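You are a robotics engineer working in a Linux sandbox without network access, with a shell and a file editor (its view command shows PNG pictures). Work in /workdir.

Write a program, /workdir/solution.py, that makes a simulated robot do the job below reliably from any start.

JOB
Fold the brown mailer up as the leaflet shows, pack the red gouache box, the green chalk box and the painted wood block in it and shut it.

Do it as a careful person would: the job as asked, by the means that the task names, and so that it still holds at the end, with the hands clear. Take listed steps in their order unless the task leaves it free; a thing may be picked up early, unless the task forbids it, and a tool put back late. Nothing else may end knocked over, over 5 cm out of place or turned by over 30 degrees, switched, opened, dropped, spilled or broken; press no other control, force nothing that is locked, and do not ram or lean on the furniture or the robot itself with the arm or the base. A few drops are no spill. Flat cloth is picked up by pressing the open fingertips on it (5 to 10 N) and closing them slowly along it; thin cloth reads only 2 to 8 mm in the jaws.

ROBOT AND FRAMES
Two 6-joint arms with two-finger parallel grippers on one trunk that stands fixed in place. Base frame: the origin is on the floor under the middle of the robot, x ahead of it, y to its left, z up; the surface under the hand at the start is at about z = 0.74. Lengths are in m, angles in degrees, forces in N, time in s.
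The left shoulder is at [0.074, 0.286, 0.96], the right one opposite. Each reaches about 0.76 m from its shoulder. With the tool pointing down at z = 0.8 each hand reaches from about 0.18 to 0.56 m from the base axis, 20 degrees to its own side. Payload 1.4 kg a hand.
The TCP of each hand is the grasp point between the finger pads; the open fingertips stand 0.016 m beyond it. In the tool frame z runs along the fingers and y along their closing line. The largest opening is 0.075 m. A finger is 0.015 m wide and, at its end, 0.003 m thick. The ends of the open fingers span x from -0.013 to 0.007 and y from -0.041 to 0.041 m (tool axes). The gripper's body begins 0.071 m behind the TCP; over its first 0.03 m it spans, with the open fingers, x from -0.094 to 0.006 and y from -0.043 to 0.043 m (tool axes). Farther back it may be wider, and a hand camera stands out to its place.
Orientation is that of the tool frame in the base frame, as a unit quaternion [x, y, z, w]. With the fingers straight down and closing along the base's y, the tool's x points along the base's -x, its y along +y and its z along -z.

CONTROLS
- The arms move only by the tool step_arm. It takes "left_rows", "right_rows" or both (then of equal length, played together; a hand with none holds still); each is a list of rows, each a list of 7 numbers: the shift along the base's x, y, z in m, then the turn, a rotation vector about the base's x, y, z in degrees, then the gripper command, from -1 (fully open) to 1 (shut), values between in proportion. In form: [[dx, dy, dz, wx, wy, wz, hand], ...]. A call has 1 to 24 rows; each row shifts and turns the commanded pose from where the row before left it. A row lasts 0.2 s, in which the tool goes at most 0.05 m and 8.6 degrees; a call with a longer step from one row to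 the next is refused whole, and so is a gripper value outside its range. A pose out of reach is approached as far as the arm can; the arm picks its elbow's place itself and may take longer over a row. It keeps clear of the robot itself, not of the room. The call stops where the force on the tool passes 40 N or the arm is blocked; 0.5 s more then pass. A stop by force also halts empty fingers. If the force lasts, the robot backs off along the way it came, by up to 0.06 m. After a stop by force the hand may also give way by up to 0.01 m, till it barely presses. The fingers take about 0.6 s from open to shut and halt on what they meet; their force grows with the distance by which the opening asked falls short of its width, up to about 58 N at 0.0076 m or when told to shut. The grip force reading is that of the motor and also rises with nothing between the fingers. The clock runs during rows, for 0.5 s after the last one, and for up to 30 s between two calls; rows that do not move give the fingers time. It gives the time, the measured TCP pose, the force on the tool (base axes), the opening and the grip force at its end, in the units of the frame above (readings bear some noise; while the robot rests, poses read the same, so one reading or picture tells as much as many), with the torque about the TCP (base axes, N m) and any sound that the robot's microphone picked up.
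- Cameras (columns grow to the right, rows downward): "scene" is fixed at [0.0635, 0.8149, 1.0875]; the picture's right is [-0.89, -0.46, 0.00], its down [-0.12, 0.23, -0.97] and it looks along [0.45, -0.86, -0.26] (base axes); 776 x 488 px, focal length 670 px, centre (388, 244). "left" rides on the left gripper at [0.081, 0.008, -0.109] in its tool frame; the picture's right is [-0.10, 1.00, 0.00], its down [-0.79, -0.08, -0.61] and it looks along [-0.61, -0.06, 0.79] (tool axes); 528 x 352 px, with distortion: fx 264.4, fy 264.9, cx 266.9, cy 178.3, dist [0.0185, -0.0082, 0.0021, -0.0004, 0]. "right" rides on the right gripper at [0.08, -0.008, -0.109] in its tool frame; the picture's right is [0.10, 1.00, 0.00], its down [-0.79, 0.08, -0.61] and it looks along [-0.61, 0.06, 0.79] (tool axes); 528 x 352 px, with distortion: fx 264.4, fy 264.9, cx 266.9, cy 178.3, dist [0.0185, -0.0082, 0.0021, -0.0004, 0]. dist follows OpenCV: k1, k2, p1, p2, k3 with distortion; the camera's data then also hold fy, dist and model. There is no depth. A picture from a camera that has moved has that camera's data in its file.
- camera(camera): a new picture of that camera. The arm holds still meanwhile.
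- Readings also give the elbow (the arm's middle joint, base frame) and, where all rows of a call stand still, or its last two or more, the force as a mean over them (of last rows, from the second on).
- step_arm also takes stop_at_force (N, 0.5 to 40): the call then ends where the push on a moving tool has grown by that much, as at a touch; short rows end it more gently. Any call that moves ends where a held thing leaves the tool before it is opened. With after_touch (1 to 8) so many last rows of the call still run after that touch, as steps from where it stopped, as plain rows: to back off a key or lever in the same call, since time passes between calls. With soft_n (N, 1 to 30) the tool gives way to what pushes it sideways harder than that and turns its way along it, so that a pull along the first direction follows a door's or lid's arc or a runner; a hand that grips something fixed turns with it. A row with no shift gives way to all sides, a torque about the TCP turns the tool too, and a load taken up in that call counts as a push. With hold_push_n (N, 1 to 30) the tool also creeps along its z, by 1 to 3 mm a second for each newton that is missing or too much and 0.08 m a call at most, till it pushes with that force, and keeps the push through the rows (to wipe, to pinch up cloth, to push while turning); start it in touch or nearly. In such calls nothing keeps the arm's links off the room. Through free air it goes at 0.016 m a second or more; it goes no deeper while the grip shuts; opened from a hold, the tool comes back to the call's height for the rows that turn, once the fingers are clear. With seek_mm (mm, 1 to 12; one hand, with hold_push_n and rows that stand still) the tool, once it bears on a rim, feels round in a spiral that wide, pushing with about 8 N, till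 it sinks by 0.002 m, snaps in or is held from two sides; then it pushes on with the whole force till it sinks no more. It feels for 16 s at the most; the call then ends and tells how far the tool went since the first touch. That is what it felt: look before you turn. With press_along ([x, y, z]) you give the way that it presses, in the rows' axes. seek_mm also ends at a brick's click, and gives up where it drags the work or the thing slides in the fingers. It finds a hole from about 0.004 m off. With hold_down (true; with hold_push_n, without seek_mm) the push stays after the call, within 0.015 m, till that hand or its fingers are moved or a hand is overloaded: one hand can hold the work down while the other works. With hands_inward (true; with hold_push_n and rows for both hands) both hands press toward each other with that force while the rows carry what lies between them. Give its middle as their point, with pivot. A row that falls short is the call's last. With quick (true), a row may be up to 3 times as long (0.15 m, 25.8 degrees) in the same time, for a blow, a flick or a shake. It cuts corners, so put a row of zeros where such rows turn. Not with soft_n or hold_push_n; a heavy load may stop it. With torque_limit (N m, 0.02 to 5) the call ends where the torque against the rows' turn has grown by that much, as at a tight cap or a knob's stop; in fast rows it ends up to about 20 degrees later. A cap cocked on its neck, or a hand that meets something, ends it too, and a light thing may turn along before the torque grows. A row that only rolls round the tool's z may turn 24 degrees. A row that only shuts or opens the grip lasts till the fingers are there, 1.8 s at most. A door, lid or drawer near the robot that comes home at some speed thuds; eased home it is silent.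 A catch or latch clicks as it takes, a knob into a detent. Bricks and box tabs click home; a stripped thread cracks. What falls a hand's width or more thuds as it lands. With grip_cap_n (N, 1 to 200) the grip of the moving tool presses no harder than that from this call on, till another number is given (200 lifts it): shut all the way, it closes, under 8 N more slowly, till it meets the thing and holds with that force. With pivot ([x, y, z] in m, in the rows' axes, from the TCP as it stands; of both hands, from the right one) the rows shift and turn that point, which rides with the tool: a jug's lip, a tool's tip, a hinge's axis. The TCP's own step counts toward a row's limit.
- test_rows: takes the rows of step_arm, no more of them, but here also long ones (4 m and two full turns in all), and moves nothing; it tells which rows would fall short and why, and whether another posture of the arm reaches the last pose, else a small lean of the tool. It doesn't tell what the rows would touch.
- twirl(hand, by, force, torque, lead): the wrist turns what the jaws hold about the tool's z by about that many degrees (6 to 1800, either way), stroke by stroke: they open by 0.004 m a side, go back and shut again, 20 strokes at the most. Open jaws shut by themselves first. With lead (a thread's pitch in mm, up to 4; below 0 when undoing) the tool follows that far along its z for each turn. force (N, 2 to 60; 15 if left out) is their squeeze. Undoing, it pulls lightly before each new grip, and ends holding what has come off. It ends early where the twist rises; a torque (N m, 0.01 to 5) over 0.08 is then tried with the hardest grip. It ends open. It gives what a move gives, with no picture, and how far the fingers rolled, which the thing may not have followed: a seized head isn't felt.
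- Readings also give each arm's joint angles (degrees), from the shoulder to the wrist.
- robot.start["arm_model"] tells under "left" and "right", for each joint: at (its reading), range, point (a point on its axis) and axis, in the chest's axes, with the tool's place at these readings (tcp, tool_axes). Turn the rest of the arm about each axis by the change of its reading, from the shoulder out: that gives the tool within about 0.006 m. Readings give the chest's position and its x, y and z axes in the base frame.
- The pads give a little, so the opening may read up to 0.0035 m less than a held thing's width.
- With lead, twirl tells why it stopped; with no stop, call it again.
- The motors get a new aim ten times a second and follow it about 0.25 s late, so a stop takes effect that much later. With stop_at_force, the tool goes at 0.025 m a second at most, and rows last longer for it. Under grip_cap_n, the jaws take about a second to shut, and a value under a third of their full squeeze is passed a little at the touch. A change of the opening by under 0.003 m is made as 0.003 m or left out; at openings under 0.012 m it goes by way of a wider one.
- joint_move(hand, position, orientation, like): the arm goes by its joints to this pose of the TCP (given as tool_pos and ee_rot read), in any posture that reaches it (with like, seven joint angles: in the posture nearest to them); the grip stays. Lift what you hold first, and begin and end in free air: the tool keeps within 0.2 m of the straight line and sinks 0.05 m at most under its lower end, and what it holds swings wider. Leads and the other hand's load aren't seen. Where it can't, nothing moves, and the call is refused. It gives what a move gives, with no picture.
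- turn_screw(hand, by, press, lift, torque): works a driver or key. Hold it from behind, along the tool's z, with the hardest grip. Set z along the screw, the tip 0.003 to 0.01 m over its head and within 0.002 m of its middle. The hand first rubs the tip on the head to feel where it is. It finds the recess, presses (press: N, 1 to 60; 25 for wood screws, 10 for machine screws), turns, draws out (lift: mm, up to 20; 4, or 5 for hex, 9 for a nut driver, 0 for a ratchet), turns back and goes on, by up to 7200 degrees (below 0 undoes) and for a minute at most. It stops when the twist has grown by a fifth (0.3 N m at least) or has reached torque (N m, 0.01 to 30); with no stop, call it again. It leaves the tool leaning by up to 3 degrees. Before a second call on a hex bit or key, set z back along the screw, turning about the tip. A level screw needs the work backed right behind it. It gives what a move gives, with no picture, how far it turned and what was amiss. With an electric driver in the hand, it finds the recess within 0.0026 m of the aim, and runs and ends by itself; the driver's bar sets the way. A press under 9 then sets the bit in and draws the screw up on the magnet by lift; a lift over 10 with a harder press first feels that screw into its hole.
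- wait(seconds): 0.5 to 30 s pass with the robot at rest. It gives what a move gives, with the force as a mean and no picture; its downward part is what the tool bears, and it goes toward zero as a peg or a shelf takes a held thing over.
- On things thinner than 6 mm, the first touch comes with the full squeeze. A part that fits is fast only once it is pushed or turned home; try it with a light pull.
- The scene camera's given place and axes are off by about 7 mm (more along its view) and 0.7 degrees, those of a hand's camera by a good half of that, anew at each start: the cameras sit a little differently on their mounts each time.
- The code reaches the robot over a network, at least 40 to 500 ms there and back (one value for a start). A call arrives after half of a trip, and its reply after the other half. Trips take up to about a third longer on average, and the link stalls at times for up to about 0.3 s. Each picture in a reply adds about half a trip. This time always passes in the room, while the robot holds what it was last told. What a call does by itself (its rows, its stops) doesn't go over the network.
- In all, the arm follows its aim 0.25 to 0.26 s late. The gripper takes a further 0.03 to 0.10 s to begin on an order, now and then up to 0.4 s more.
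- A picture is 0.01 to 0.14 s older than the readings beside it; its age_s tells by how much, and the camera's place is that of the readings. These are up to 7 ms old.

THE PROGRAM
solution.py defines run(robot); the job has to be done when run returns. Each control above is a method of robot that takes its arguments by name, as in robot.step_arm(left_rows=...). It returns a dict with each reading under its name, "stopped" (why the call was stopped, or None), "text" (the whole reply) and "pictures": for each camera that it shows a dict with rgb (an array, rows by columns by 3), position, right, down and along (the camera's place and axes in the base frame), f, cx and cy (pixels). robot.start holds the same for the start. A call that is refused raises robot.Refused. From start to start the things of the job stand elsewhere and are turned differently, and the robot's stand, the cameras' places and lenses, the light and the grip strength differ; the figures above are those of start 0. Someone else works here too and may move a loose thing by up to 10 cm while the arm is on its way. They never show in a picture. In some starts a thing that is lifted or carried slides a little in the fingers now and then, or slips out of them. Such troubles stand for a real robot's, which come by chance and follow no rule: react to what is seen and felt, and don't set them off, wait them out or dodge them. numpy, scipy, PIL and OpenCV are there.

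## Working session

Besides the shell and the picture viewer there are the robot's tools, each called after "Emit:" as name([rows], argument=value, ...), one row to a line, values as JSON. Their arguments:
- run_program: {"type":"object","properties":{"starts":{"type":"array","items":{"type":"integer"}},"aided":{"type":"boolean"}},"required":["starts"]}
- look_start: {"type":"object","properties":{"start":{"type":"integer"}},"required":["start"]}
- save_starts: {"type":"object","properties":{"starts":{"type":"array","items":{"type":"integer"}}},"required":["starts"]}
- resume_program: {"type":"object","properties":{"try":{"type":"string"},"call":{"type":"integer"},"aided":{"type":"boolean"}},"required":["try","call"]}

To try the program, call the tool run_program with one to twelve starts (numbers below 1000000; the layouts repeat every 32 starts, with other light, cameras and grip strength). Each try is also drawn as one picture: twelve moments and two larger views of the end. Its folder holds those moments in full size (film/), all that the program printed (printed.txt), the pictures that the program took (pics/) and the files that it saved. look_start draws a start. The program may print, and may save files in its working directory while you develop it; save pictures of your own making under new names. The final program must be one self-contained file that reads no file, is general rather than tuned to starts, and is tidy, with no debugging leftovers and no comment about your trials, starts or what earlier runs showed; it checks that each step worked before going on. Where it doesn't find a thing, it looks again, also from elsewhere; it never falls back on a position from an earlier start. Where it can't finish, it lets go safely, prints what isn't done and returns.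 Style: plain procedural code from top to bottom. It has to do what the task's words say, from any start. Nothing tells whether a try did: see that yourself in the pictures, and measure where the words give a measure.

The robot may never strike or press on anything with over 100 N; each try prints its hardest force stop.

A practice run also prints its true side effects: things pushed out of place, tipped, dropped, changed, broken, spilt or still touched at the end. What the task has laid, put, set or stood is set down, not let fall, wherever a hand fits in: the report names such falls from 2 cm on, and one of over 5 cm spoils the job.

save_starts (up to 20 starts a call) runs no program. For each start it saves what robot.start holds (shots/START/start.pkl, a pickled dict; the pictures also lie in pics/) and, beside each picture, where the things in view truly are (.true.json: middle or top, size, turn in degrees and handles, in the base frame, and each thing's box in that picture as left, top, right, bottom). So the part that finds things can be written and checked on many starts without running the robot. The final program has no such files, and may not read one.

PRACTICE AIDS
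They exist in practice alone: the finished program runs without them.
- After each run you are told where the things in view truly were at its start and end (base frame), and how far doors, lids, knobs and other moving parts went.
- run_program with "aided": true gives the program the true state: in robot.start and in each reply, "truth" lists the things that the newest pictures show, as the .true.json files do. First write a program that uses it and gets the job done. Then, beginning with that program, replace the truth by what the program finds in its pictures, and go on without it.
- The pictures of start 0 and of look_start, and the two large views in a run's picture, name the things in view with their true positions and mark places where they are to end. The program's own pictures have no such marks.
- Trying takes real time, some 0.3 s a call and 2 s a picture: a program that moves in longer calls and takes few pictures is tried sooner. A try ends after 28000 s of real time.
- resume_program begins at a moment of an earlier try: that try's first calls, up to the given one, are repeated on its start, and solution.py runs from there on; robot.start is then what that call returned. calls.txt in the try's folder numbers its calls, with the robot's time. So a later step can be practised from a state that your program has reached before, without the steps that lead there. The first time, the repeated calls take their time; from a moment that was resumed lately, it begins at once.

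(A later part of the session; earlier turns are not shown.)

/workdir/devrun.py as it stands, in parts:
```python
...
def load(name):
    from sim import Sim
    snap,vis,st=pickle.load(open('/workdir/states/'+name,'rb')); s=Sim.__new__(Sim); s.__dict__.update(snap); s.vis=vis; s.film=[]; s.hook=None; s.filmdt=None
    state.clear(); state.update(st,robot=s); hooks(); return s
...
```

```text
Done: packing the red gouache box
Done: packing the green chalk box
Done: packing the painted wood block
Done: folding the tuck
Done: folding the left wing
Done: folding the right wing
Done: shutting the lid

start 110: the program ran to its end; ended at 1007 s after 466 calls; force stops 0; side effects: none; picture: runs/070_start110/film.png
truly, at the start (base frame, m): brown mailer middle [0.456, 0.041, 0.741], turned -37.0 degrees; red gouache box middle [0.382, -0.271, 0.748], turned -152.0 degrees; brown mailer inside top [0.458, 0.045, 0.743], turned -37.0 degrees; green chalk box middle [0.575, -0.212, 0.748], turned 53.0 degrees; painted wood block middle [0.49, 0.429, 0.748], turned -61.0 degrees; brown mailer left wall top middle [0.326, 0.141, 0.741], turned to 0.0 degrees (shut 90.0, open 0.0); brown mailer left inner wall middle [0.296, 0.163, 0.741], turned to 0.0 degrees (shut 90.0, open 0.0); brown mailer left outer wall middle [0.356, 0.118, 0.741], turned to -0.0 degrees (shut 90.0, open 0.0); brown mailer left front ear middle [0.312, 0.039, 0.741], turned to -0.0 degrees (shut 90.0, open 0.0); brown mailer left back ear middle [0.421, 0.181, 0.741], turned to 0.0 degrees (shut 90.0, open 0.0); brown mailer front wall middle [0.401, -0.031, 0.741], turned to 0.0 degrees (shut 90.0, open 0.0); brown mailer back wall middle [0.511, 0.114, 0.741], turned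 to -0.0 degrees (shut 90.0, open 0.0); brown mailer left lid wing middle [0.482, 0.249, 0.741], turned to 0.0 degrees (shut 90.0, open 0.0); brown mailer lid middle [0.565, 0.185, 0.741], turned to -0.0 degrees (shut 90.0, open 0.0); brown mailer right front ear middle [0.491, -0.098, 0.741], turned to -0.0 degrees (shut 90.0, open 0.0); brown mailer right outer wall middle [0.555, -0.035, 0.741], turned to -0.0 degrees (shut 90.0, open 0.0)
truly, at the end (base frame, m): brown mailer left wall top middle [0.402, 0.09, 0.811], turned to 85.8 degrees (shut 90.0, open 0.0); brown mailer right wall top middle [0.383, -0.084, 0.81], turned to 93.1 degrees (shut 90.0, open 0.0); brown mailer right outer wall middle [0.382, -0.088, 0.776], turned to 89.6 degrees (shut 90.0, open 0.0); brown mailer left outer wall middle [0.402, 0.093, 0.776], turned to 89.6 degrees (shut 90.0, open 0.0); brown mailer left inner wall middle [0.401, 0.086, 0.777], turned to 93.6 degrees (shut 90.0, open 0.0); brown mailer right inner wall middle [0.383, -0.08, 0.776], turned to 86.3 degrees (shut 90.0, open 0.0); brown mailer left lid wing middle [0.402, 0.079, 0.783], turned to 96.5 degrees (shut 90.0, open 0.0); brown mailer right lid wing middle [0.386, -0.073, 0.783], turned to 96.5 degrees (shut 90.0, open 0.0); brown mailer lid middle [0.393, 0.003, 0.808], turned to 91.5 degrees (shut 90.0, open 0.0); brown mailer front wall middle [0.336, 0.009, 0.776], turned to 89.4 degrees (shut 90.0, open 0.0); brown mailer tuck flap middle [0.339, 0.009, 0.775], turned to 88.1 degrees (shut 90.0, open 0.0); brown mailer back wall middle [0.448, -0.003, 0.776], turned to 90.9 degrees (shut 90.0, open 0.0); yellow cloth middle [0.677, -0.475, 0.761], its own corners [[0.619, -0.45, 0.741], [0.649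, -0.56, 0.741], [0.708, -0.565, 0.741], [0.772, -0.363, 0.741]], 27% lying open
truly, parts that move: brown mailer left wall top turns from 90 (shut) to 0 (open) degrees: 0 at the start, -1.6 to 87 on the way, 85.8 at the end; brown mailer left inner wall turns from 90 (shut) to 0 (open) degrees: 0 at the start, -0.1 to 124.9 on the way, 93.6 at the end; brown mailer left outer wall turns from 90 (shut) to 0 (open) degrees: -0 at the start, -0 to 93.3 on the way, 89.6 at the end; brown mailer left front ear turns from 90 (shut) to 0 (open) degrees: -0 at the start, -4 to 170.3 on the way, 89.5 at the end; brown mailer left back ear turns from 90 (shut) to 0 (open) degrees: 0 at the start, -0.7 to 156.9 on the way, 89.5 at the end; brown mailer front wall turns from 90 (shut) to 0 (open) degrees: 0 at the start, 0 to 136.8 on the way, 89.4 at the end; brown mailer back wall turns from 90 (shut) to 0 (open) degrees: -0 at the start, -0 to 141.8 on the way, 90.9 at the end; brown mailer left lid wing turns from 90 (shut) to 0 (open) degrees: 0 at the start, -0.2 to 172 on the way, 96.5 at the end
Done: finding the mailer
Done: making room on the table
Done: turning the blank
Done: lifting the front wall's edge
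Done: folding the back wall
Done: folding the front wall
Done: turning the box
Done: folding the left ears
Done: folding the right ears
Done: locking the left side
Done: locking the right side
Done: packing the red gouache box
Done: packing the green chalk box
Done: packing the painted wood block
Done: folding the tuck
Done: folding the left wing
Done: folding the right wing
Done: shutting the lid

start 111: the program ran to its end; ended at 894 s after 435 calls; force stops 0; side effects: none; picture: runs/070_start111/film.png
truly, at the start (base frame, m): brown mailer middle [0.4, -0.052, 0.741], turned -86.0 degrees; red gouache box middle [0.382, -0.353, 0.748], turned -162.0 degrees; brown mailer inside top [0.404, -0.051, 0.743], turned -86.0 degrees; green chalk box middle [0.55, -0.374, 0.748], turned -155.0 degrees; painted wood block middle [0.47, 0.342, 0.748], turned 14.0 degrees; brown mailer left front ear middle [0.303, 0.055, 0.741], turned to -0.0 degrees (shut 90.0, open 0.0); brown mailer front wall middle [0.309, -0.058, 0.741], turned to 0.0 degrees (shut 90.0, open 0.0); brown mailer left outer wall middle [0.391, 0.074, 0.741], turned to -0.0 degrees (shut 90.0, open 0.0); brown mailer left wall top middle [0.389, 0.111, 0.741], turned to 0.0 degrees (shut 90.0, open 0.0); brown mailer right front ear middle [0.318, -0.17, 0.741], turned to -0.0 degrees (shut 90.0, open 0.0); brown mailer left inner wall middle [0.386, 0.149, 0.741], turned to 0.0 degrees (shut 90.0, open 0.0); brown mailer right wall top middle [0.411, -0.215, 0.741], turned to 0.0 degrees (shut 90.0, open 0.0); brown mailer right inner wall middle [0.413, -0.252, 0.741], turned to 0.0 degrees (shut 90.0, open 0.0); brown mailer right outer wall middle [0.408, -0.177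, 0.741], turned to -0.0 degrees (shut 90.0, open 0.0); brown mailer left back ear middle [0.482, 0.067, 0.741], turned to 0.0 degrees (shut 90.0, open 0.0); brown mailer back wall middle [0.491, -0.045, 0.741], turned to -0.0 degrees (shut 90.0, open 0.0)
truly, at the end (base frame, m): brown mailer right wall top middle [0.403, -0.091, 0.81], turned to 93.3 degrees (shut 90.0, open 0.0); brown mailer left wall top middle [0.403, 0.084, 0.811], turned to 84.2 degrees (shut 90.0, open 0.0); brown mailer right outer wall middle [0.403, -0.095, 0.776], turned to 89.6 degrees (shut 90.0, open 0.0); brown mailer left outer wall middle [0.403, 0.087, 0.776], turned to 89.6 degrees (shut 90.0, open 0.0); brown mailer right inner wall middle [0.403, -0.087, 0.776], turned to 86.1 degrees (shut 90.0, open 0.0); brown mailer left inner wall middle [0.403, 0.08, 0.777], turned to 95.1 degrees (shut 90.0, open 0.0); brown mailer right lid wing middle [0.404, -0.08, 0.783], turned to 97.8 degrees (shut 90.0, open 0.0); brown mailer left lid wing middle [0.404, 0.072, 0.783], turned to 97.7 degrees (shut 90.0, open 0.0); brown mailer lid middle [0.403, -0.004, 0.808], turned to 91.4 degrees (shut 90.0, open 0.0); brown mailer front wall middle [0.346, -0.004, 0.776], turned to 89.4 degrees (shut 90.0, open 0.0); brown mailer back wall middle [0.459, -0.004, 0.776], turned to 91.0 degrees (shut 90.0, open 0.0); yellow cloth middle [0.627, -0.575, 0.761], its own corners [[0.569, -0.55, 0.741], [0.599, -0.66, 0.741], [0.658, -0.665, 0.741], [0.722, -0.463, 0.741]], 27% lying open; blue t-shirt middle [0.631, 0.588, 0.772], its own corners (two of the hem, then the upper outer ends) [[0.636, 0.509, 0.741], [0.627, 0.581, 0.741], [0.729, 0.637, 0.741], [0.554, 0.533, 0.741]], the middle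 of its top edge [0.653, 0.672, 0.745], 21% lying open
truly, parts that move: brown mailer left front ear turns from 90 (shut) to 0 (open) degrees: -0 at the start, -7 to 172 on the way, 89.5 at the end; brown mailer front wall turns from 90 (shut) to 0 (open) degrees: 0 at the start, 0 to 138.4 on the way, 89.4 at the end; brown mailer left outer wall turns from 90 (shut) to 0 (open) degrees: -0 at the start, -0.1 to 92.3 on the way, 89.6 at the end; brown mailer left wall top turns from 90 (shut) to 0 (open) degrees: 0 at the start, 0 to 85.7 on the way, 84.2 at the end; brown mailer right front ear turns from 90 (shut) to 0 (open) degrees: -0 at the start, -7 to 170.9 on the way, 89.5 at the end; brown mailer left inner wall turns from 90 (shut) to 0 (open) degrees: 0 at the start, 0 to 131.8 on the way, 95.1 at the end; brown mailer right wall top turns from 90 (shut) to 0 (open) degrees: 0 at the start, -0.1 to 94.1 on the way, 93.3 at the end; brown mailer right inner wall turns from 90 (shut) to 0 (open) degrees: 0 at the start, 0 to 134.3 on the way, 86.1 at the end
Done: finding the mailer
Done: making room on the table
Done: turning the blank
Done: lifting the front wall's edge
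Done: folding the back wall
Done: folding the front wall
Done: turning the box
Done: folding the left ears
Done: folding the right ears
Done: locking the left side
Done: locking the right side
Done: packing the red gouache box
Done: packing the green chalk box
Done: packing the painted wood block
Done: folding the tuck
Done: folding the left wing
Done: folding the right wing
Done: shutting the lid
```

```bash
cd /workdir; ls runs/070_start100 runs/070_start100/film; ls runs/070_start100/pics | tail -60 | tr '\n' ' '; grep -L "Done: shutting" runs/070*/printed.txt; grep -H -v -E "^Done|^$" runs/070*/printed.txt | cut -c1-200; grep -n -i -E "thud|fell|stopp" runs/070*/calls.txt | head
```

```text
runs/070_start100:
calls.txt
film
film.png
pics
printed.txt
solution.py

runs/070_start100/film:
00_0s.png
01_43s.png
02_86s.png
03_114s.png
04_164s.png
05_239s.png
06_332s.png
07_466s.png
08_643s.png
09_757s.png
10_885s.png
11_1034s.png
451_right.json 451_right.png 453_left.json 453_left.png 456_left.json 456_left.png 457_right.json 457_right.png 459_left.json 459_left.png 460_right.json 460_right.png 470_left.json 470_left.png 471_right.json 471_right.png 473_left.json 473_left.png 474_right.json 474_right.png 486_left.json 486_left.png 487_right.json 487_right.png 489_left.json 489_left.png 490_right.json 490_right.png 497_left.json 497_left.png 498_right.json 498_right.png 500_left.json 500_left.png 501_right.json 501_right.png 513_left.json 513_left.png 514_right.json 514_right.png 516_left.json 516_left.png 517_right.json 517_right.png 520_left.json 520_left.png 521_right.json 521_right.png 523_left.json 523_left.png 524_right.json 524_right.png 534_left.json 534_left.png 535_right.json 535_right.png 537_left.json 537_left.png 538_right.json 538_right.png 
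```

View /workdir/runs/070_start106/film.png

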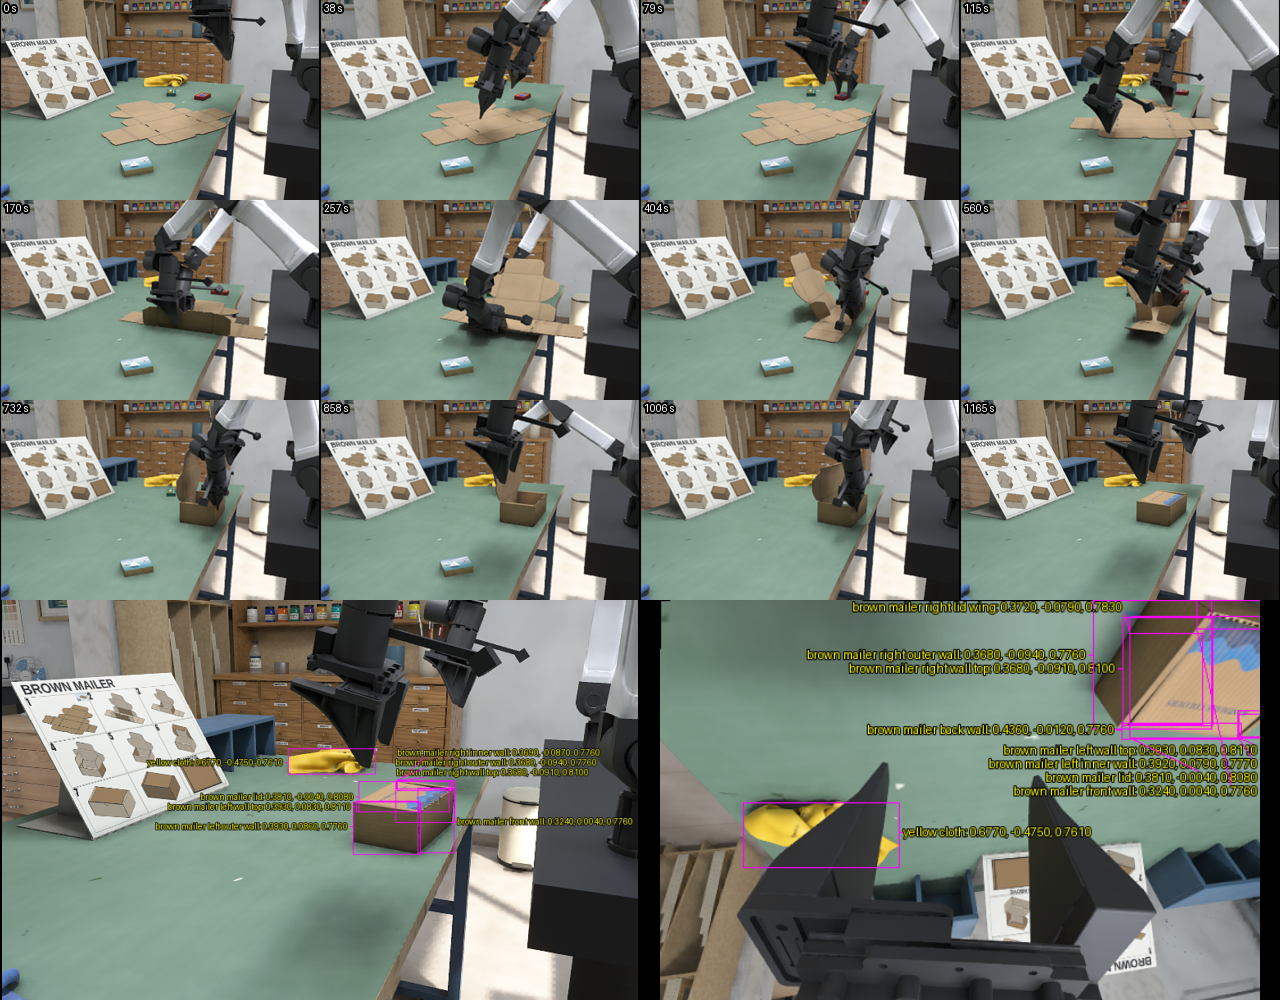

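```bash
cd /workdir; cat > inbox.py <<'EOF'
import sys,glob,json,re,numpy as np,cv2
tiles=[]
for d in sorted(glob.glob('runs/%s_start*'%sys.argv[1])):
    P=sorted((int(re.search(r'(\d+)_',f.split('/')[-1])[1]),f) for f in glob.glob(d+'/pics/*.png'))
    ns={n for n,_ in P}; single=[]
    for n,f in P:
        j=json.load(open(f[:-3]+'json'))
        if n-1 not in ns and n+1 not in ns and abs(j['position'][1])<.075 and j['position'][2]>.95: single.append(f)
    a=cv2.imread(single[-1])[0:230,130:400]; b=cv2.resize(cv2.imread(sorted(glob.glob(d+'/film/*.png'))[-1]),(776,488))[150:380,380:650]
    t=np.hstack([a,b]); cv2.putText(t,'%s n=%d'%(d.split('start')[1],len(single)),(4,18),0,.6,(0,255,255),2); tiles.append(t)
while len(tiles)%3: tiles.append(0*tiles[0])
cv2.imwrite('v/in_%s.png'%sys.argv[1],np.vstack([np.hstack(tiles[i:i+3]) for i in range(0,len(tiles),3)]))
EOF
python3 inbox.py 070
```

```text
Traceback (most recent call last):
  File "/workdir/inbox.py", line 9, in <module>
    a=cv2.imread(single[-1])[0:230,130:400]; b=cv2.resize(cv2.imread(sorted(glob.glob(d+'/film/*.png'))[-1]),(776,488))[150:380,380:650]
                 ~~~~~~^^^^
IndexError: list index out of range
```

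```bash
cd /workdir; python3 - <<'EOF'
import glob,json,re,numpy as np
d='runs/070_start100'
P=sorted((int(re.search(r'(\d+)_',f.split('/')[-1])[1]),f) for f in glob.glob(d+'/pics/*.png'))
ns={n for n,_ in P}
for n,f in P:
    if n-1 not in ns and n+1 not in ns: print(f.split('/')[-1],np.round(json.load(open(f[:-3]+'json'))['position'],3))
EOF
```

```text
000_left.png [0.251 0.296 1.08 ]
000_right.png [ 0.244 -0.08   1.06 ]
000_scene.png [ 0.432 -0.781  1.099]
050_right.png [ 0.235 -0.34   0.858]
062_right.png [ 0.39  -0.041  0.859]
399_right.png [ 0.24  -0.377  0.858]
404_left.png [0.234 0.322 1.011]
411_left.png [0.332 0.164 1.005]
419_right.png [ 0.212 -0.484  0.858]
423_left.png [0.238 0.323 1.009]
431_left.png [0.332 0.165 1.007]
440_left.png [0.371 0.359 0.857]
446_right.png [ 0.258 -0.346  1.011]
453_left.png [0.332 0.165 1.005]
```

```bash
cd /workdir; sed -i "s/abs(j\['position'\]\[1\])<.075 and j\['position'\]\[2\]>.95/.14<abs(j['position'][1])<.2 and j['position'][2]>.97 and j['position'][0]>.3/; s/\[0:230,130:400\]/[0:230,110:380]/" inbox.py; python3 inbox.py 070
```

```text
(no output)
```

View /workdir/v/in_070.png

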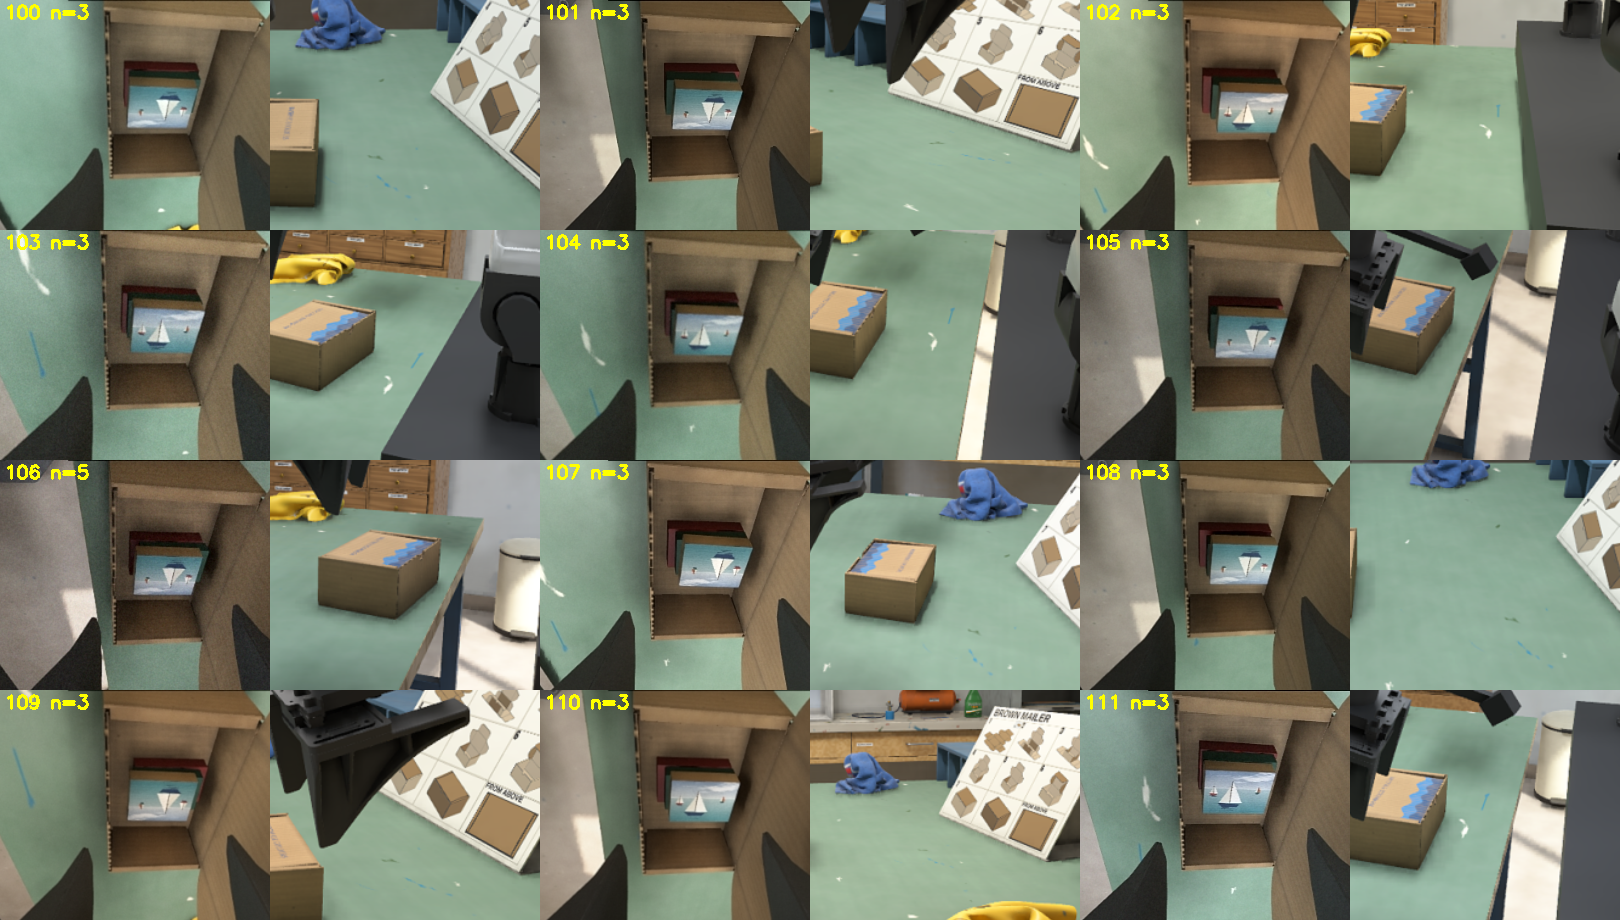

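```bash
cd /workdir; python3 - <<'EOF'
import glob,json,re,numpy as np,cv2
d=json.load(open(glob.glob('shots/4/pics/*scene.true.json')[0])); d=d if isinstance(d,list) else d.get('things',d)
for t in d:
    if t['name'] in('brown mailer inside','brown mailer','red gouache box'): print(t)
d='runs/070_start106'
P=sorted((int(re.search(r'(\d+)_',f.split('/')[-1])[1]),f) for f in glob.glob(d+'/pics/*.png'))
ns={n for n,_ in P}; S=[]
for n,f in P:
    if n-1 not in ns and n+1 not in ns and n>100: print(f.split('/')[-1],np.round(json.load(open(f[:-3]+'json'))['position'],3)); S.append(cv2.resize(cv2.imread(f),(396,264)))
while len(S)%4: S.append(0*S[0])
cv2.imwrite('v/a.png',np.vstack([np.hstack(S[i:i+4]) for i in range(0,len(S),4)]))
EOF
```

```text
{'name': 'brown mailer', 'centre': [0.315, 0.148, 0.741], 'size': [0.181, 0.113, 0.003], 'yaw': -84.0, 'tilt': 0, 'foot_top_z': [0.74, 0.743], 'box': [354, 224, 449, 292]}
{'name': 'red gouache box', 'centre': [0.335, -0.217, 0.748], 'size': [0.078, 0.046, 0.017], 'yaw': 47.0, 'tilt': 0, 'foot_top_z': [0.74, 0.757], 'box': [419, 149, 466, 172]}
{'name': 'brown mailer inside', 'top': [0.319, 0.148, 0.743], 'size': [0.137, 0.086], 'yaw': -84.0}
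175_left.png [0.385 0.229 1.042]
177_right.png [ 0.375 -0.241  1.04 ]
358_right.png [ 0.235 -0.354  0.856]
362_left.png [0.244 0.338 1.012]
370_left.png [0.332 0.165 1.012]
378_right.png [ 0.544 -0.12   0.824]
387_right.png [ 0.531 -0.122  0.824]
392_right.png [ 0.487 -0.374  0.849]
405_right.png [ 0.49  -0.171  0.893]
418_right.png [ 0.235 -0.355  0.856]
422_left.png [0.256 0.342 1.011]
430_left.png [0.336 0.165 1.012]
438_left.png [0.299 0.328 0.854]
443_right.png [ 0.222 -0.324  1.008]
451_left.png [0.335 0.165 1.012]
```

View /workdir/v/a.png

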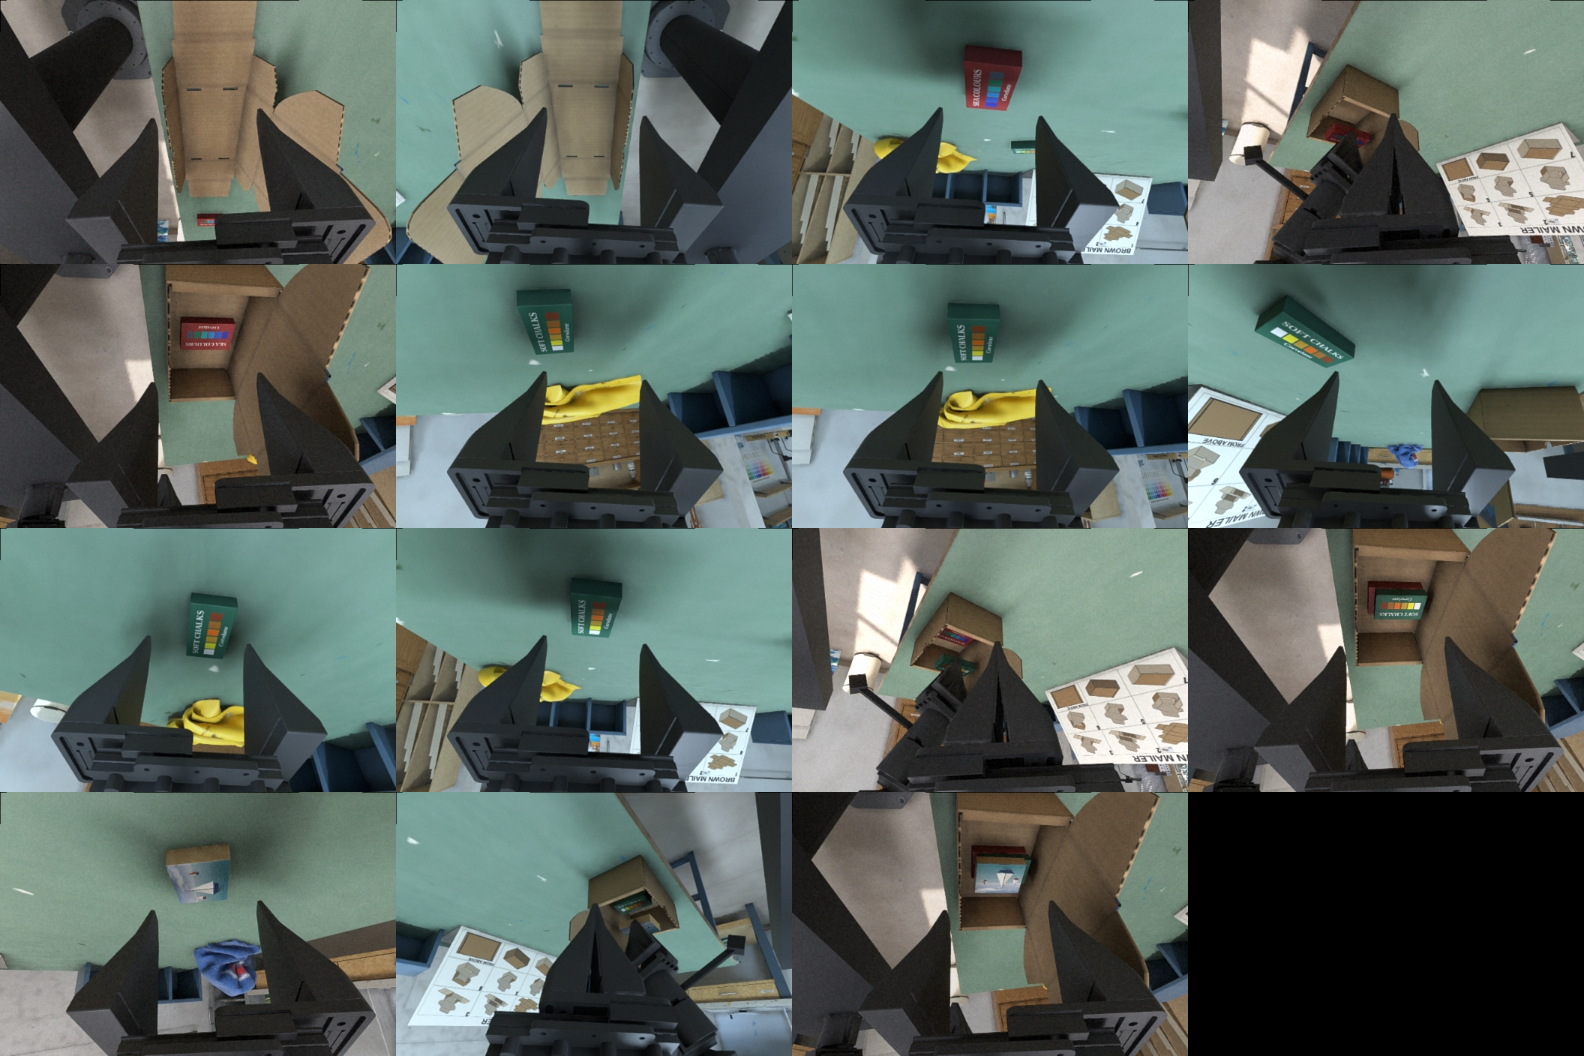

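```bash
cd /workdir; sed -i 's/\[150:380,380:650\]/[100:400,200:552]/; s/    t=np.hstack(\[a,b\])/    t=np.hstack([a,cv2.resize(b,(270,230))])/' inbox.py; cmp solution.py final_070.py
```

```text
(no output)
```

Emit:
run_program(starts=[112,113,114,115,116,117,118,119,120,121])

```text
start 112: the program ran to its end; ended at 916 s after 445 calls; force stops 0; side effects: none; picture: runs/071_start112/film.png
truly, at the start (base frame, m): brown mailer middle [0.368, 0.065, 0.741], turned -55.0 degrees; red gouache box middle [0.314, -0.229, 0.748], turned -128.0 degrees; brown mailer inside top [0.371, 0.067, 0.743], turned -55.0 degrees; green chalk box middle [0.434, -0.251, 0.748], turned -171.0 degrees; painted wood block middle [0.351, 0.447, 0.748], turned 16.0 degrees; brown mailer left back ear middle [0.377, 0.208, 0.741], turned to 0.0 degrees (shut 90.0, open 0.0); brown mailer left outer wall middle [0.296, 0.167, 0.741], turned to -0.0 degrees (shut 90.0, open 0.0); brown mailer back wall middle [0.443, 0.117, 0.741], turned to -0.0 degrees (shut 90.0, open 0.0); brown mailer left wall top middle [0.274, 0.198, 0.741], turned to 0.0 degrees (shut 90.0, open 0.0); brown mailer left lid wing middle [0.455, 0.254, 0.741], turned to 0.0 degrees (shut 90.0, open 0.0); brown mailer left inner wall middle [0.253, 0.229, 0.741], turned to 0.0 degrees (shut 90.0, open 0.0); brown mailer right front ear middle [0.36, -0.079, 0.741], turned to -0.0 degrees (shut 90.0, open 0.0); brown mailer left front ear middle [0.23, 0.105, 0.741], turned to -0.0 degrees (shut 90.0, open 0.0); brown mailer lid middle [0.516, 0.169, 0.741], turned to -0.0 degrees (shut 90.0, open 0.0); brown mailer front wall middle [0.294, 0.013, 0.741], turned to 0.0 degrees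 (shut 90.0, open 0.0); brown mailer right outer wall middle [0.44, -0.038, 0.741], turned to -0.0 degrees (shut 90.0, open 0.0)
truly, at the end (base frame, m): brown mailer right wall top middle [0.381, -0.087, 0.81], turned to 93.0 degrees (shut 90.0, open 0.0); brown mailer left wall top middle [0.4, 0.087, 0.811], turned to 85.9 degrees (shut 90.0, open 0.0); brown mailer right outer wall middle [0.381, -0.09, 0.776], turned to 89.6 degrees (shut 90.0, open 0.0); brown mailer left outer wall middle [0.401, 0.091, 0.776], turned to 89.6 degrees (shut 90.0, open 0.0); brown mailer right inner wall middle [0.382, -0.083, 0.776], turned to 86.4 degrees (shut 90.0, open 0.0); brown mailer left inner wall middle [0.4, 0.084, 0.777], turned to 93.5 degrees (shut 90.0, open 0.0); brown mailer right lid wing middle [0.384, -0.076, 0.783], turned to 97.8 degrees (shut 90.0, open 0.0); brown mailer left lid wing middle [0.401, 0.076, 0.783], turned to 96.6 degrees (shut 90.0, open 0.0); brown mailer lid middle [0.391, 0.0, 0.808], turned to 91.5 degrees (shut 90.0, open 0.0); yellow cloth middle [0.577, -0.475, 0.761], its own corners [[0.519, -0.452, 0.741], [0.549, -0.56, 0.741], [0.608, -0.565, 0.741], [0.672, -0.363, 0.741]], 27% lying open; brown mailer front wall middle [0.334, 0.006, 0.776], turned to 89.4 degrees (shut 90.0, open 0.0); brown mailer back wall middle [0.447, -0.006, 0.776], turned to 90.9 degrees (shut 90.0, open 0.0)
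truly, parts that move: brown mailer left back ear turns from 90 (shut) to 0 (open) degrees: 0 at the start, -0.8 to 158 on the way, 89.5 at the end; brown mailer left outer wall turns from 90 (shut) to 0 (open) degrees: -0 at the start, -0 to 93 on the way, 89.6 at the end; brown mailer back wall turns from 90 (shut) to 0 (open) degrees: -0 at the start, -0 to 141.9 on the way, 90.9 at the end; brown mailer left wall top turns from 90 (shut) to 0 (open) degrees: 0 at the start, -1.4 to 87.2 on the way, 85.9 at the end; brown mailer left lid wing turns from 90 (shut) to 0 (open) degrees: 0 at the start, -0.1 to 172 on the way, 96.6 at the end; brown mailer left inner wall turns from 90 (shut) to 0 (open) degrees: 0 at the start, 0 to 125.9 on the way, 93.5 at the end; brown mailer right front ear turns from 90 (shut) to 0 (open) degrees: -0 at the start, -4.9 to 172 on the way, 89.5 at the end; brown mailer left front ear turns from 90 (shut) to 0 (open) degrees: -0 at the start, -4.9 to 170.2 on the way, 89.5 at the end
Done: finding the mailer
Done: making room on the table
Done: turning the blank
Done: lifting the front wall's edge
Done: folding the back wall
Done: folding the front wall
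Done: turning the box
Done: folding the left ears
Done: folding the right ears
Done: locking the left side
Done: locking the right side
Done: packing the red gouache box
Done: packing the green chalk box
Done: packing the painted wood block
Done: folding the tuck
Done: folding the left wing
Done: folding the right wing
Done: shutting the lid

start 113: the program ran to its end; ended at 1044 s after 455 calls; force stops 1, the hardest at 40 N; side effects: none; picture: runs/071_start113/film.png
truly, at the start (base frame, m): brown mailer middle [0.397, 0.11, 0.741], turned -23.0 degrees; red gouache box middle [0.337, -0.212, 0.748], turned 77.0 degrees; brown mailer inside top [0.398, 0.114, 0.743], turned -23.0 degrees; green chalk box middle [0.421, -0.168, 0.748], turned 123.0 degrees; painted wood block middle [0.332, 0.448, 0.748], turned -81.0 degrees; brown mailer left outer wall middle [0.281, 0.158, 0.741], turned to -0.0 degrees (shut 90.0, open 0.0); brown mailer left wall top middle [0.246, 0.173, 0.741], turned to 0.0 degrees (shut 90.0, open 0.0); brown mailer front wall middle [0.362, 0.026, 0.741], turned to 0.0 degrees (shut 90.0, open 0.0); brown mailer left back ear middle [0.327, 0.236, 0.741], turned to 0.0 degrees (shut 90.0, open 0.0); brown mailer left inner wall middle [0.211, 0.187, 0.741], turned to 0.0 degrees (shut 90.0, open 0.0); brown mailer left front ear middle [0.258, 0.07, 0.741], turned to -0.0 degrees (shut 90.0, open 0.0); brown mailer right front ear middle [0.466, -0.016, 0.741], turned to -0.0 degrees (shut 90.0, open 0.0); brown mailer back wall middle [0.432, 0.194, 0.741], turned to -0.0 degrees (shut 90.0, open 0.0); brown mailer left lid wing middle [0.369, 0.317, 0.741], turned to 0.0 degrees (shut 90.0, open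 0.0); brown mailer lid middle [0.466, 0.277, 0.741], turned to -0.0 degrees (shut 90.0, open 0.0); brown mailer right outer wall middle [0.513, 0.062, 0.741], turned to -0.0 degrees (shut 90.0, open 0.0)
truly, at the end (base frame, m): brown mailer left wall top middle [0.393, 0.091, 0.811], turned to 85.1 degrees (shut 90.0, open 0.0); brown mailer right wall top middle [0.4, -0.085, 0.81], turned to 94.1 degrees (shut 90.0, open 0.0); brown mailer left outer wall middle [0.393, 0.094, 0.776], turned to 89.6 degrees (shut 90.0, open 0.0); brown mailer right front ear middle [0.368, -0.086, 0.775], turned to 89.5 degrees (shut 90.0, open 0.0); brown mailer left inner wall middle [0.393, 0.087, 0.777], turned to 94.2 degrees (shut 90.0, open 0.0); brown mailer right outer wall middle [0.4, -0.088, 0.776], turned to 89.6 degrees (shut 90.0, open 0.0); brown mailer left lid wing middle [0.395, 0.079, 0.783], turned to 98.0 degrees (shut 90.0, open 0.0); brown mailer right lid wing middle [0.401, -0.073, 0.783], turned to 97.9 degrees (shut 90.0, open 0.0); yellow cloth middle [0.577, -0.425, 0.761], its own corners [[0.519, -0.4, 0.741], [0.549, -0.51, 0.741], [0.608, -0.515, 0.741], [0.672, -0.312, 0.741]], 27% lying open; brown mailer lid middle [0.397, 0.003, 0.808], turned to 91.4 degrees (shut 90.0, open 0.0); brown mailer front wall middle [0.339, 0.001, 0.776], turned to 89.3 degrees (shut 90.0, open 0.0); brown mailer back wall middle [0.452, 0.005, 0.776], turned to 91.0 degrees (shut 90.0, open 0.0)
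truly, parts that move: brown mailer left outer wall turns from 90 (shut) to 0 (open) degrees: -0 at the start, -0 to 93.1 on the way, 89.6 at the end; brown mailer left wall top turns from 90 (shut) to 0 (open) degrees: 0 at the start, -1.5 to 85.7 on the way, 85.1 at the end; brown mailer front wall turns from 90 (shut) to 0 (open) degrees: 0 at the start, 0 to 136.9 on the way, 89.3 at the end; brown mailer left back ear turns from 90 (shut) to 0 (open) degrees: 0 at the start, -12.1 to 156.2 on the way, 89.5 at the end; brown mailer left inner wall turns from 90 (shut) to 0 (open) degrees: 0 at the start, 0 to 125.9 on the way, 94.2 at the end; brown mailer left front ear turns from 90 (shut) to 0 (open) degrees: -0 at the start, -4.3 to 172 on the way, 89.5 at the end; brown mailer right front ear turns from 90 (shut) to 0 (open) degrees: -0 at the start, -4.3 to 167 on the way, 89.5 at the end; brown mailer back wall turns from 90 (shut) to 0 (open) degrees: -0 at the start, -0 to 140.9 on the way, 91 at the end
Done: finding the mailer
Done: making room on the table
Done: turning the blank
Done: lifting the front wall's edge
Done: folding the back wall
Done: folding the front wall
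Done: turning the box
Done: folding the left ears
Done: folding the right ears
Done: locking the left side
Done: locking the right side
Done: packing the red gouache box
Done: packing the green chalk box
Done: packing the painted wood block
Done: folding the tuck
Done: folding the left wing
Done: folding the right wing
Done: shutting the lid

start 114: the program ran to its end; ended at 1012 s after 449 calls; force stops 1, the hardest at 40 N; side effects: none; picture: runs/071_start114/film.png
truly, at the start (base frame, m): brown mailer middle [0.299, 0.093, 0.741], turned -104.0 degrees; red gouache box middle [0.241, -0.254, 0.748], turned -80.0 degrees; brown mailer inside top [0.303, 0.092, 0.743], turned -104.0 degrees; green chalk box middle [0.439, -0.213, 0.748], turned 93.0 degrees; painted wood block middle [0.315, 0.423, 0.748], turned 130.0 degrees; brown mailer right wall top middle [0.259, -0.065, 0.741], turned to 0.0 degrees (shut 90.0, open 0.0); brown mailer right outer wall middle [0.268, -0.028, 0.741], turned to -0.0 degrees (shut 90.0, open 0.0); brown mailer left outer wall middle [0.33, 0.215, 0.741], turned to -0.0 degrees (shut 90.0, open 0.0); brown mailer right inner wall middle [0.25, -0.101, 0.741], turned to 0.0 degrees (shut 90.0, open 0.0); brown mailer left front ear middle [0.24, 0.224, 0.741], turned to -0.0 degrees (shut 90.0, open 0.0); brown mailer front wall middle [0.211, 0.116, 0.741], turned to 0.0 degrees (shut 90.0, open 0.0); brown mailer left wall top middle [0.339, 0.252, 0.741], turned to 0.0 degrees (shut 90.0, open 0.0); brown mailer right back ear middle [0.358, -0.038, 0.741], turned to 0.0 degrees (shut 90.0, open 0.0); brown mailer right front ear middle [0.185, 0.006, 0.741], turned to -0.0 degrees (shut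 90.0, open 0.0); brown mailer left back ear middle [0.414, 0.18, 0.741], turned to 0.0 degrees (shut 90.0, open 0.0); brown mailer back wall middle [0.388, 0.071, 0.741], turned to -0.0 degrees (shut 90.0, open 0.0)
truly, at the end (base frame, m): brown mailer right wall top middle [0.379, -0.094, 0.81], turned to 93.3 degrees (shut 90.0, open 0.0); brown mailer left wall top middle [0.402, 0.079, 0.811], turned to 85.3 degrees (shut 90.0, open 0.0); brown mailer right outer wall middle [0.378, -0.098, 0.776], turned to 89.6 degrees (shut 90.0, open 0.0); brown mailer right inner wall middle [0.379, -0.091, 0.776], turned to 86.1 degrees (shut 90.0, open 0.0); brown mailer right lid wing middle [0.382, -0.083, 0.783], turned to 97.5 degrees (shut 90.0, open 0.0); brown mailer left outer wall middle [0.403, 0.083, 0.776], turned to 89.6 degrees (shut 90.0, open 0.0); brown mailer left inner wall middle [0.402, 0.076, 0.777], turned to 94.0 degrees (shut 90.0, open 0.0); brown mailer left lid wing middle [0.402, 0.068, 0.783], turned to 98.1 degrees (shut 90.0, open 0.0); yellow cloth middle [0.527, -0.475, 0.761], its own corners [[0.469, -0.45, 0.741], [0.499, -0.56, 0.741], [0.558, -0.565, 0.741], [0.622, -0.363, 0.741]], 27% lying open; brown mailer lid middle [0.391, -0.008, 0.808], turned to 91.3 degrees (shut 90.0, open 0.0); brown mailer front wall middle [0.334, 0.0, 0.776], turned to 89.3 degrees (shut 90.0, open 0.0); brown mailer tuck flap middle [0.337, 0.0, 0.775], turned to 88.3 degrees (shut 90.0, open 0.0); brown mailer back wall middle [0.446, -0.015, 0.776], turned to 91.1 degrees (shut 90.0, open 0.0)
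truly, parts that move: brown mailer right wall top turns from 90 (shut) to 0 (open) degrees: 0 at the start, -1.3 to 94 on the way, 93.3 at the end; brown mailer right outer wall turns from 90 (shut) to 0 (open) degrees: -0 at the start, -0 to 90.4 on the way, 89.6 at the end; brown mailer left outer wall turns from 90 (shut) to 0 (open) degrees: -0 at the start, -0 to 92.7 on the way, 89.6 at the end; brown mailer right inner wall turns from 90 (shut) to 0 (open) degrees: 0 at the start, 0 to 131.9 on the way, 86.1 at the end; brown mailer left front ear turns from 90 (shut) to 0 (open) degrees: -0 at the start, -7 to 167.7 on the way, 89.5 at the end; brown mailer front wall turns from 90 (shut) to 0 (open) degrees: 0 at the start, 0 to 138.5 on the way, 89.3 at the end; brown mailer left wall top turns from 90 (shut) to 0 (open) degrees: 0 at the start, -1.4 to 86.6 on the way, 85.3 at the end; brown mailer right back ear turns from 90 (shut) to 0 (open) degrees: 0 at the start, -0.8 to 150.3 on the way, 89.5 at the end
Done: finding the mailer
Done: making room on the table
Done: turning the blank
Done: lifting the front wall's edge
Done: folding the back wall
Done: folding the front wall
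Done: turning the box
Done: folding the left ears
Done: folding the right ears
Done: locking the left side
Done: locking the right side
Done: packing the red gouache box
Done: packing the green chalk box
Done: packing the painted wood block
Done: folding the tuck
Done: folding the left wing
Done: folding the right wing
Done: shutting the lid

start 115: the program ran to its end; ended at 977 s after 449 calls; force stops 0; side effects: none; picture: runs/071_start115/film.png
truly, at the start (base frame, m): brown mailer middle [0.408, 0.02, 0.741], turned -92.0 degrees; red gouache box middle [0.306, -0.337, 0.748], turned -98.0 degrees; brown mailer inside top [0.412, 0.02, 0.743], turned -92.0 degrees; green chalk box middle [0.552, -0.372, 0.748], turned -66.0 degrees; painted wood block middle [0.466, 0.36, 0.748], turned -122.0 degrees; brown mailer right inner wall middle [0.4, -0.18, 0.741], turned to 0.0 degrees (shut 90.0, open 0.0); brown mailer right wall top middle [0.402, -0.143, 0.741], turned to 0.0 degrees (shut 90.0, open 0.0); brown mailer right outer wall middle [0.403, -0.105, 0.741], turned to -0.0 degrees (shut 90.0, open 0.0); brown mailer right front ear middle [0.314, -0.089, 0.741], turned to -0.0 degrees (shut 90.0, open 0.0); brown mailer right back ear middle [0.493, -0.096, 0.741], turned to 0.0 degrees (shut 90.0, open 0.0); brown mailer left front ear middle [0.323, 0.136, 0.741], turned to -0.0 degrees (shut 90.0, open 0.0); brown mailer front wall middle [0.318, 0.024, 0.741], turned to 0.0 degrees (shut 90.0, open 0.0); brown mailer left outer wall middle [0.413, 0.146, 0.741], turned to -0.0 degrees (shut 90.0, open 0.0); brown mailer back wall middle [0.499, 0.017, 0.741], turned to -0.0 degrees (shut 90.0, open 0.0); brown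 mailer left wall top middle [0.414, 0.183, 0.741], turned to 0.0 degrees (shut 90.0, open 0.0); brown mailer right lid wing middle [0.584, -0.092, 0.741], turned to 0.0 degrees (shut 90.0, open 0.0)
truly, at the end (base frame, m): brown mailer left wall top middle [0.413, 0.089, 0.811], turned to 85.7 degrees (shut 90.0, open 0.0); brown mailer right wall top middle [0.404, -0.086, 0.81], turned to 93.0 degrees (shut 90.0, open 0.0); brown mailer left outer wall middle [0.413, 0.093, 0.776], turned to 89.6 degrees (shut 90.0, open 0.0); brown mailer right outer wall middle [0.404, -0.089, 0.776], turned to 89.6 degrees (shut 90.0, open 0.0); brown mailer right front ear middle [0.372, -0.084, 0.775], turned to 89.5 degrees (shut 90.0, open 0.0); brown mailer left inner wall middle [0.413, 0.086, 0.777], turned to 93.7 degrees (shut 90.0, open 0.0); brown mailer right inner wall middle [0.404, -0.082, 0.776], turned to 86.4 degrees (shut 90.0, open 0.0); brown mailer left lid wing middle [0.414, 0.078, 0.783], turned to 97.6 degrees (shut 90.0, open 0.0); brown mailer right lid wing middle [0.406, -0.074, 0.783], turned to 97.8 degrees (shut 90.0, open 0.0); brown mailer lid middle [0.409, 0.002, 0.808], turned to 91.3 degrees (shut 90.0, open 0.0); brown mailer front wall middle [0.352, 0.005, 0.776], turned to 89.3 degrees (shut 90.0, open 0.0); brown mailer back wall middle [0.464, -0.001, 0.776], turned to 91.1 degrees (shut 90.0, open 0.0); yellow cloth middle [0.627, -0.575, 0.761], its own corners [[0.569, -0.55, 0.741], [0.599, -0.66, 0.741], [0.658, -0.665, 0.741], [0.722, -0.463, 0.741]], 27% lying open; blue t-shirt middle [0.631, 0.588, 0.772], its own corners (two of the hem, then the upper outer ends) [[0.636, 0.509, 0.741], [0.627, 0.581, 0.741], [0.729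, 0.637, 0.741], [0.554, 0.533, 0.741]], the middle of its top edge [0.653, 0.672, 0.745], 21% lying open
truly, parts that move: brown mailer right inner wall turns from 90 (shut) to 0 (open) degrees: 0 at the start, 0 to 133 on the way, 86.4 at the end; brown mailer right wall top turns from 90 (shut) to 0 (open) degrees: 0 at the start, -1.4 to 94 on the way, 93 at the end; brown mailer right outer wall turns from 90 (shut) to 0 (open) degrees: -0 at the start, -0 to 90.4 on the way, 89.6 at the end; brown mailer right front ear turns from 90 (shut) to 0 (open) degrees: -0 at the start, -5.7 to 171.1 on the way, 89.5 at the end; brown mailer right back ear turns from 90 (shut) to 0 (open) degrees: 0 at the start, -10.3 to 150.8 on the way, 89.5 at the end; brown mailer left front ear turns from 90 (shut) to 0 (open) degrees: -0 at the start, -5.7 to 171.1 on the way, 89.5 at the end; brown mailer front wall turns from 90 (shut) to 0 (open) degrees: 0 at the start, 0 to 137.8 on the way, 89.3 at the end; brown mailer left outer wall turns from 90 (shut) to 0 (open) degrees: -0 at the start, -0 to 93.9 on the way, 89.6 at the end
Done: finding the mailer
Done: making room on the table
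Done: turning the blank
Done: lifting the front wall's edge
Done: folding the back wall
Done: folding the front wall
Done: turning the box
Done: folding the left ears
Done: folding the right ears
Done: locking the left side
Done: locking the right side
Done: packing the red gouache box
Done: packing the green chalk box
Done: packing the painted wood block
Done: folding the tuck
Done: folding the left wing
Done: folding the right wing
Done: shutting the lid

start 116: the program ran to its end; ended at 920 s after 425 calls; force stops 1, the hardest at 40 N; side effects: none; picture: runs/071_start116/film.png
truly, at the start (base frame, m): brown mailer middle [0.437, -0.085, 0.741], turned -70.0 degrees; red gouache box middle [0.35, -0.359, 0.748], turned 59.0 degrees; brown mailer inside top [0.441, -0.084, 0.743], turned -70.0 degrees; green chalk box middle [0.529, -0.394, 0.748], turned -30.0 degrees; painted wood block middle [0.481, 0.25, 0.748], turned 129.0 degrees; brown mailer left front ear middle [0.314, -0.011, 0.741], turned to -0.0 degrees (shut 90.0, open 0.0); brown mailer left wall top middle [0.38, 0.068, 0.741], turned to 0.0 degrees (shut 90.0, open 0.0); brown mailer left outer wall middle [0.394, 0.032, 0.741], turned to -0.0 degrees (shut 90.0, open 0.0); brown mailer left inner wall middle [0.368, 0.103, 0.741], turned to 0.0 degrees (shut 90.0, open 0.0); brown mailer right front ear middle [0.392, -0.222, 0.741], turned to -0.0 degrees (shut 90.0, open 0.0); brown mailer front wall middle [0.352, -0.117, 0.741], turned to 0.0 degrees (shut 90.0, open 0.0); brown mailer right inner wall middle [0.507, -0.274, 0.741], turned to 0.0 degrees (shut 90.0, open 0.0); brown mailer right wall top middle [0.494, -0.239, 0.741], turned to 0.0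 degrees (shut 90.0, open 0.0); brown mailer right outer wall middle [0.481, -0.203, 0.741], turned to -0.0 degrees (shut 90.0, open 0.0); brown mailer left back ear middle [0.482, 0.051, 0.741], turned to 0.0 degrees (shut 90.0, open 0.0); brown mailer back wall middle [0.523, -0.054, 0.741], turned to -0.0 degrees (shut 90.0, open 0.0)
truly, at the end (base frame, m): brown mailer right wall top middle [0.396, -0.092, 0.81], turned to 93.1 degrees (shut 90.0, open 0.0); brown mailer left wall top middle [0.406, 0.083, 0.811], turned to 85.8 degrees (shut 90.0, open 0.0); brown mailer right outer wall middle [0.396, -0.095, 0.776], turned to 89.6 degrees (shut 90.0, open 0.0); brown mailer right inner wall middle [0.397, -0.088, 0.776], turned to 86.3 degrees (shut 90.0, open 0.0); brown mailer right lid wing middle [0.399, -0.08, 0.783], turned to 97.6 degrees (shut 90.0, open 0.0); brown mailer left outer wall middle [0.406, 0.087, 0.776], turned to 89.6 degrees (shut 90.0, open 0.0); brown mailer left inner wall middle [0.406, 0.079, 0.777], turned to 93.6 degrees (shut 90.0, open 0.0); brown mailer left lid wing middle [0.407, 0.071, 0.783], turned to 98.1 degrees (shut 90.0, open 0.0); brown mailer lid middle [0.402, -0.004, 0.808], turned to 91.4 degrees (shut 90.0, open 0.0); brown mailer front wall middle [0.344, -0.001, 0.776], turned to 89.4 degrees (shut 90.0, open 0.0); brown mailer tuck flap middle [0.347, -0.001, 0.775], turned to 88.2 degrees (shut 90.0, open 0.0); brown mailer back wall middle [0.457, -0.007, 0.776], turned to 91.0 degrees (shut 90.0, open 0.0); blue t-shirt middle [0.631, 0.538, 0.772], its own corners (two of the hem, then the upper outer ends) [[0.635, 0.459, 0.741], [0.627, 0.531, 0.741], [0.729, 0.587, 0.741], [0.554, 0.483, 0.741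]], the middle of its top edge [0.653, 0.622, 0.745], 21% lying open
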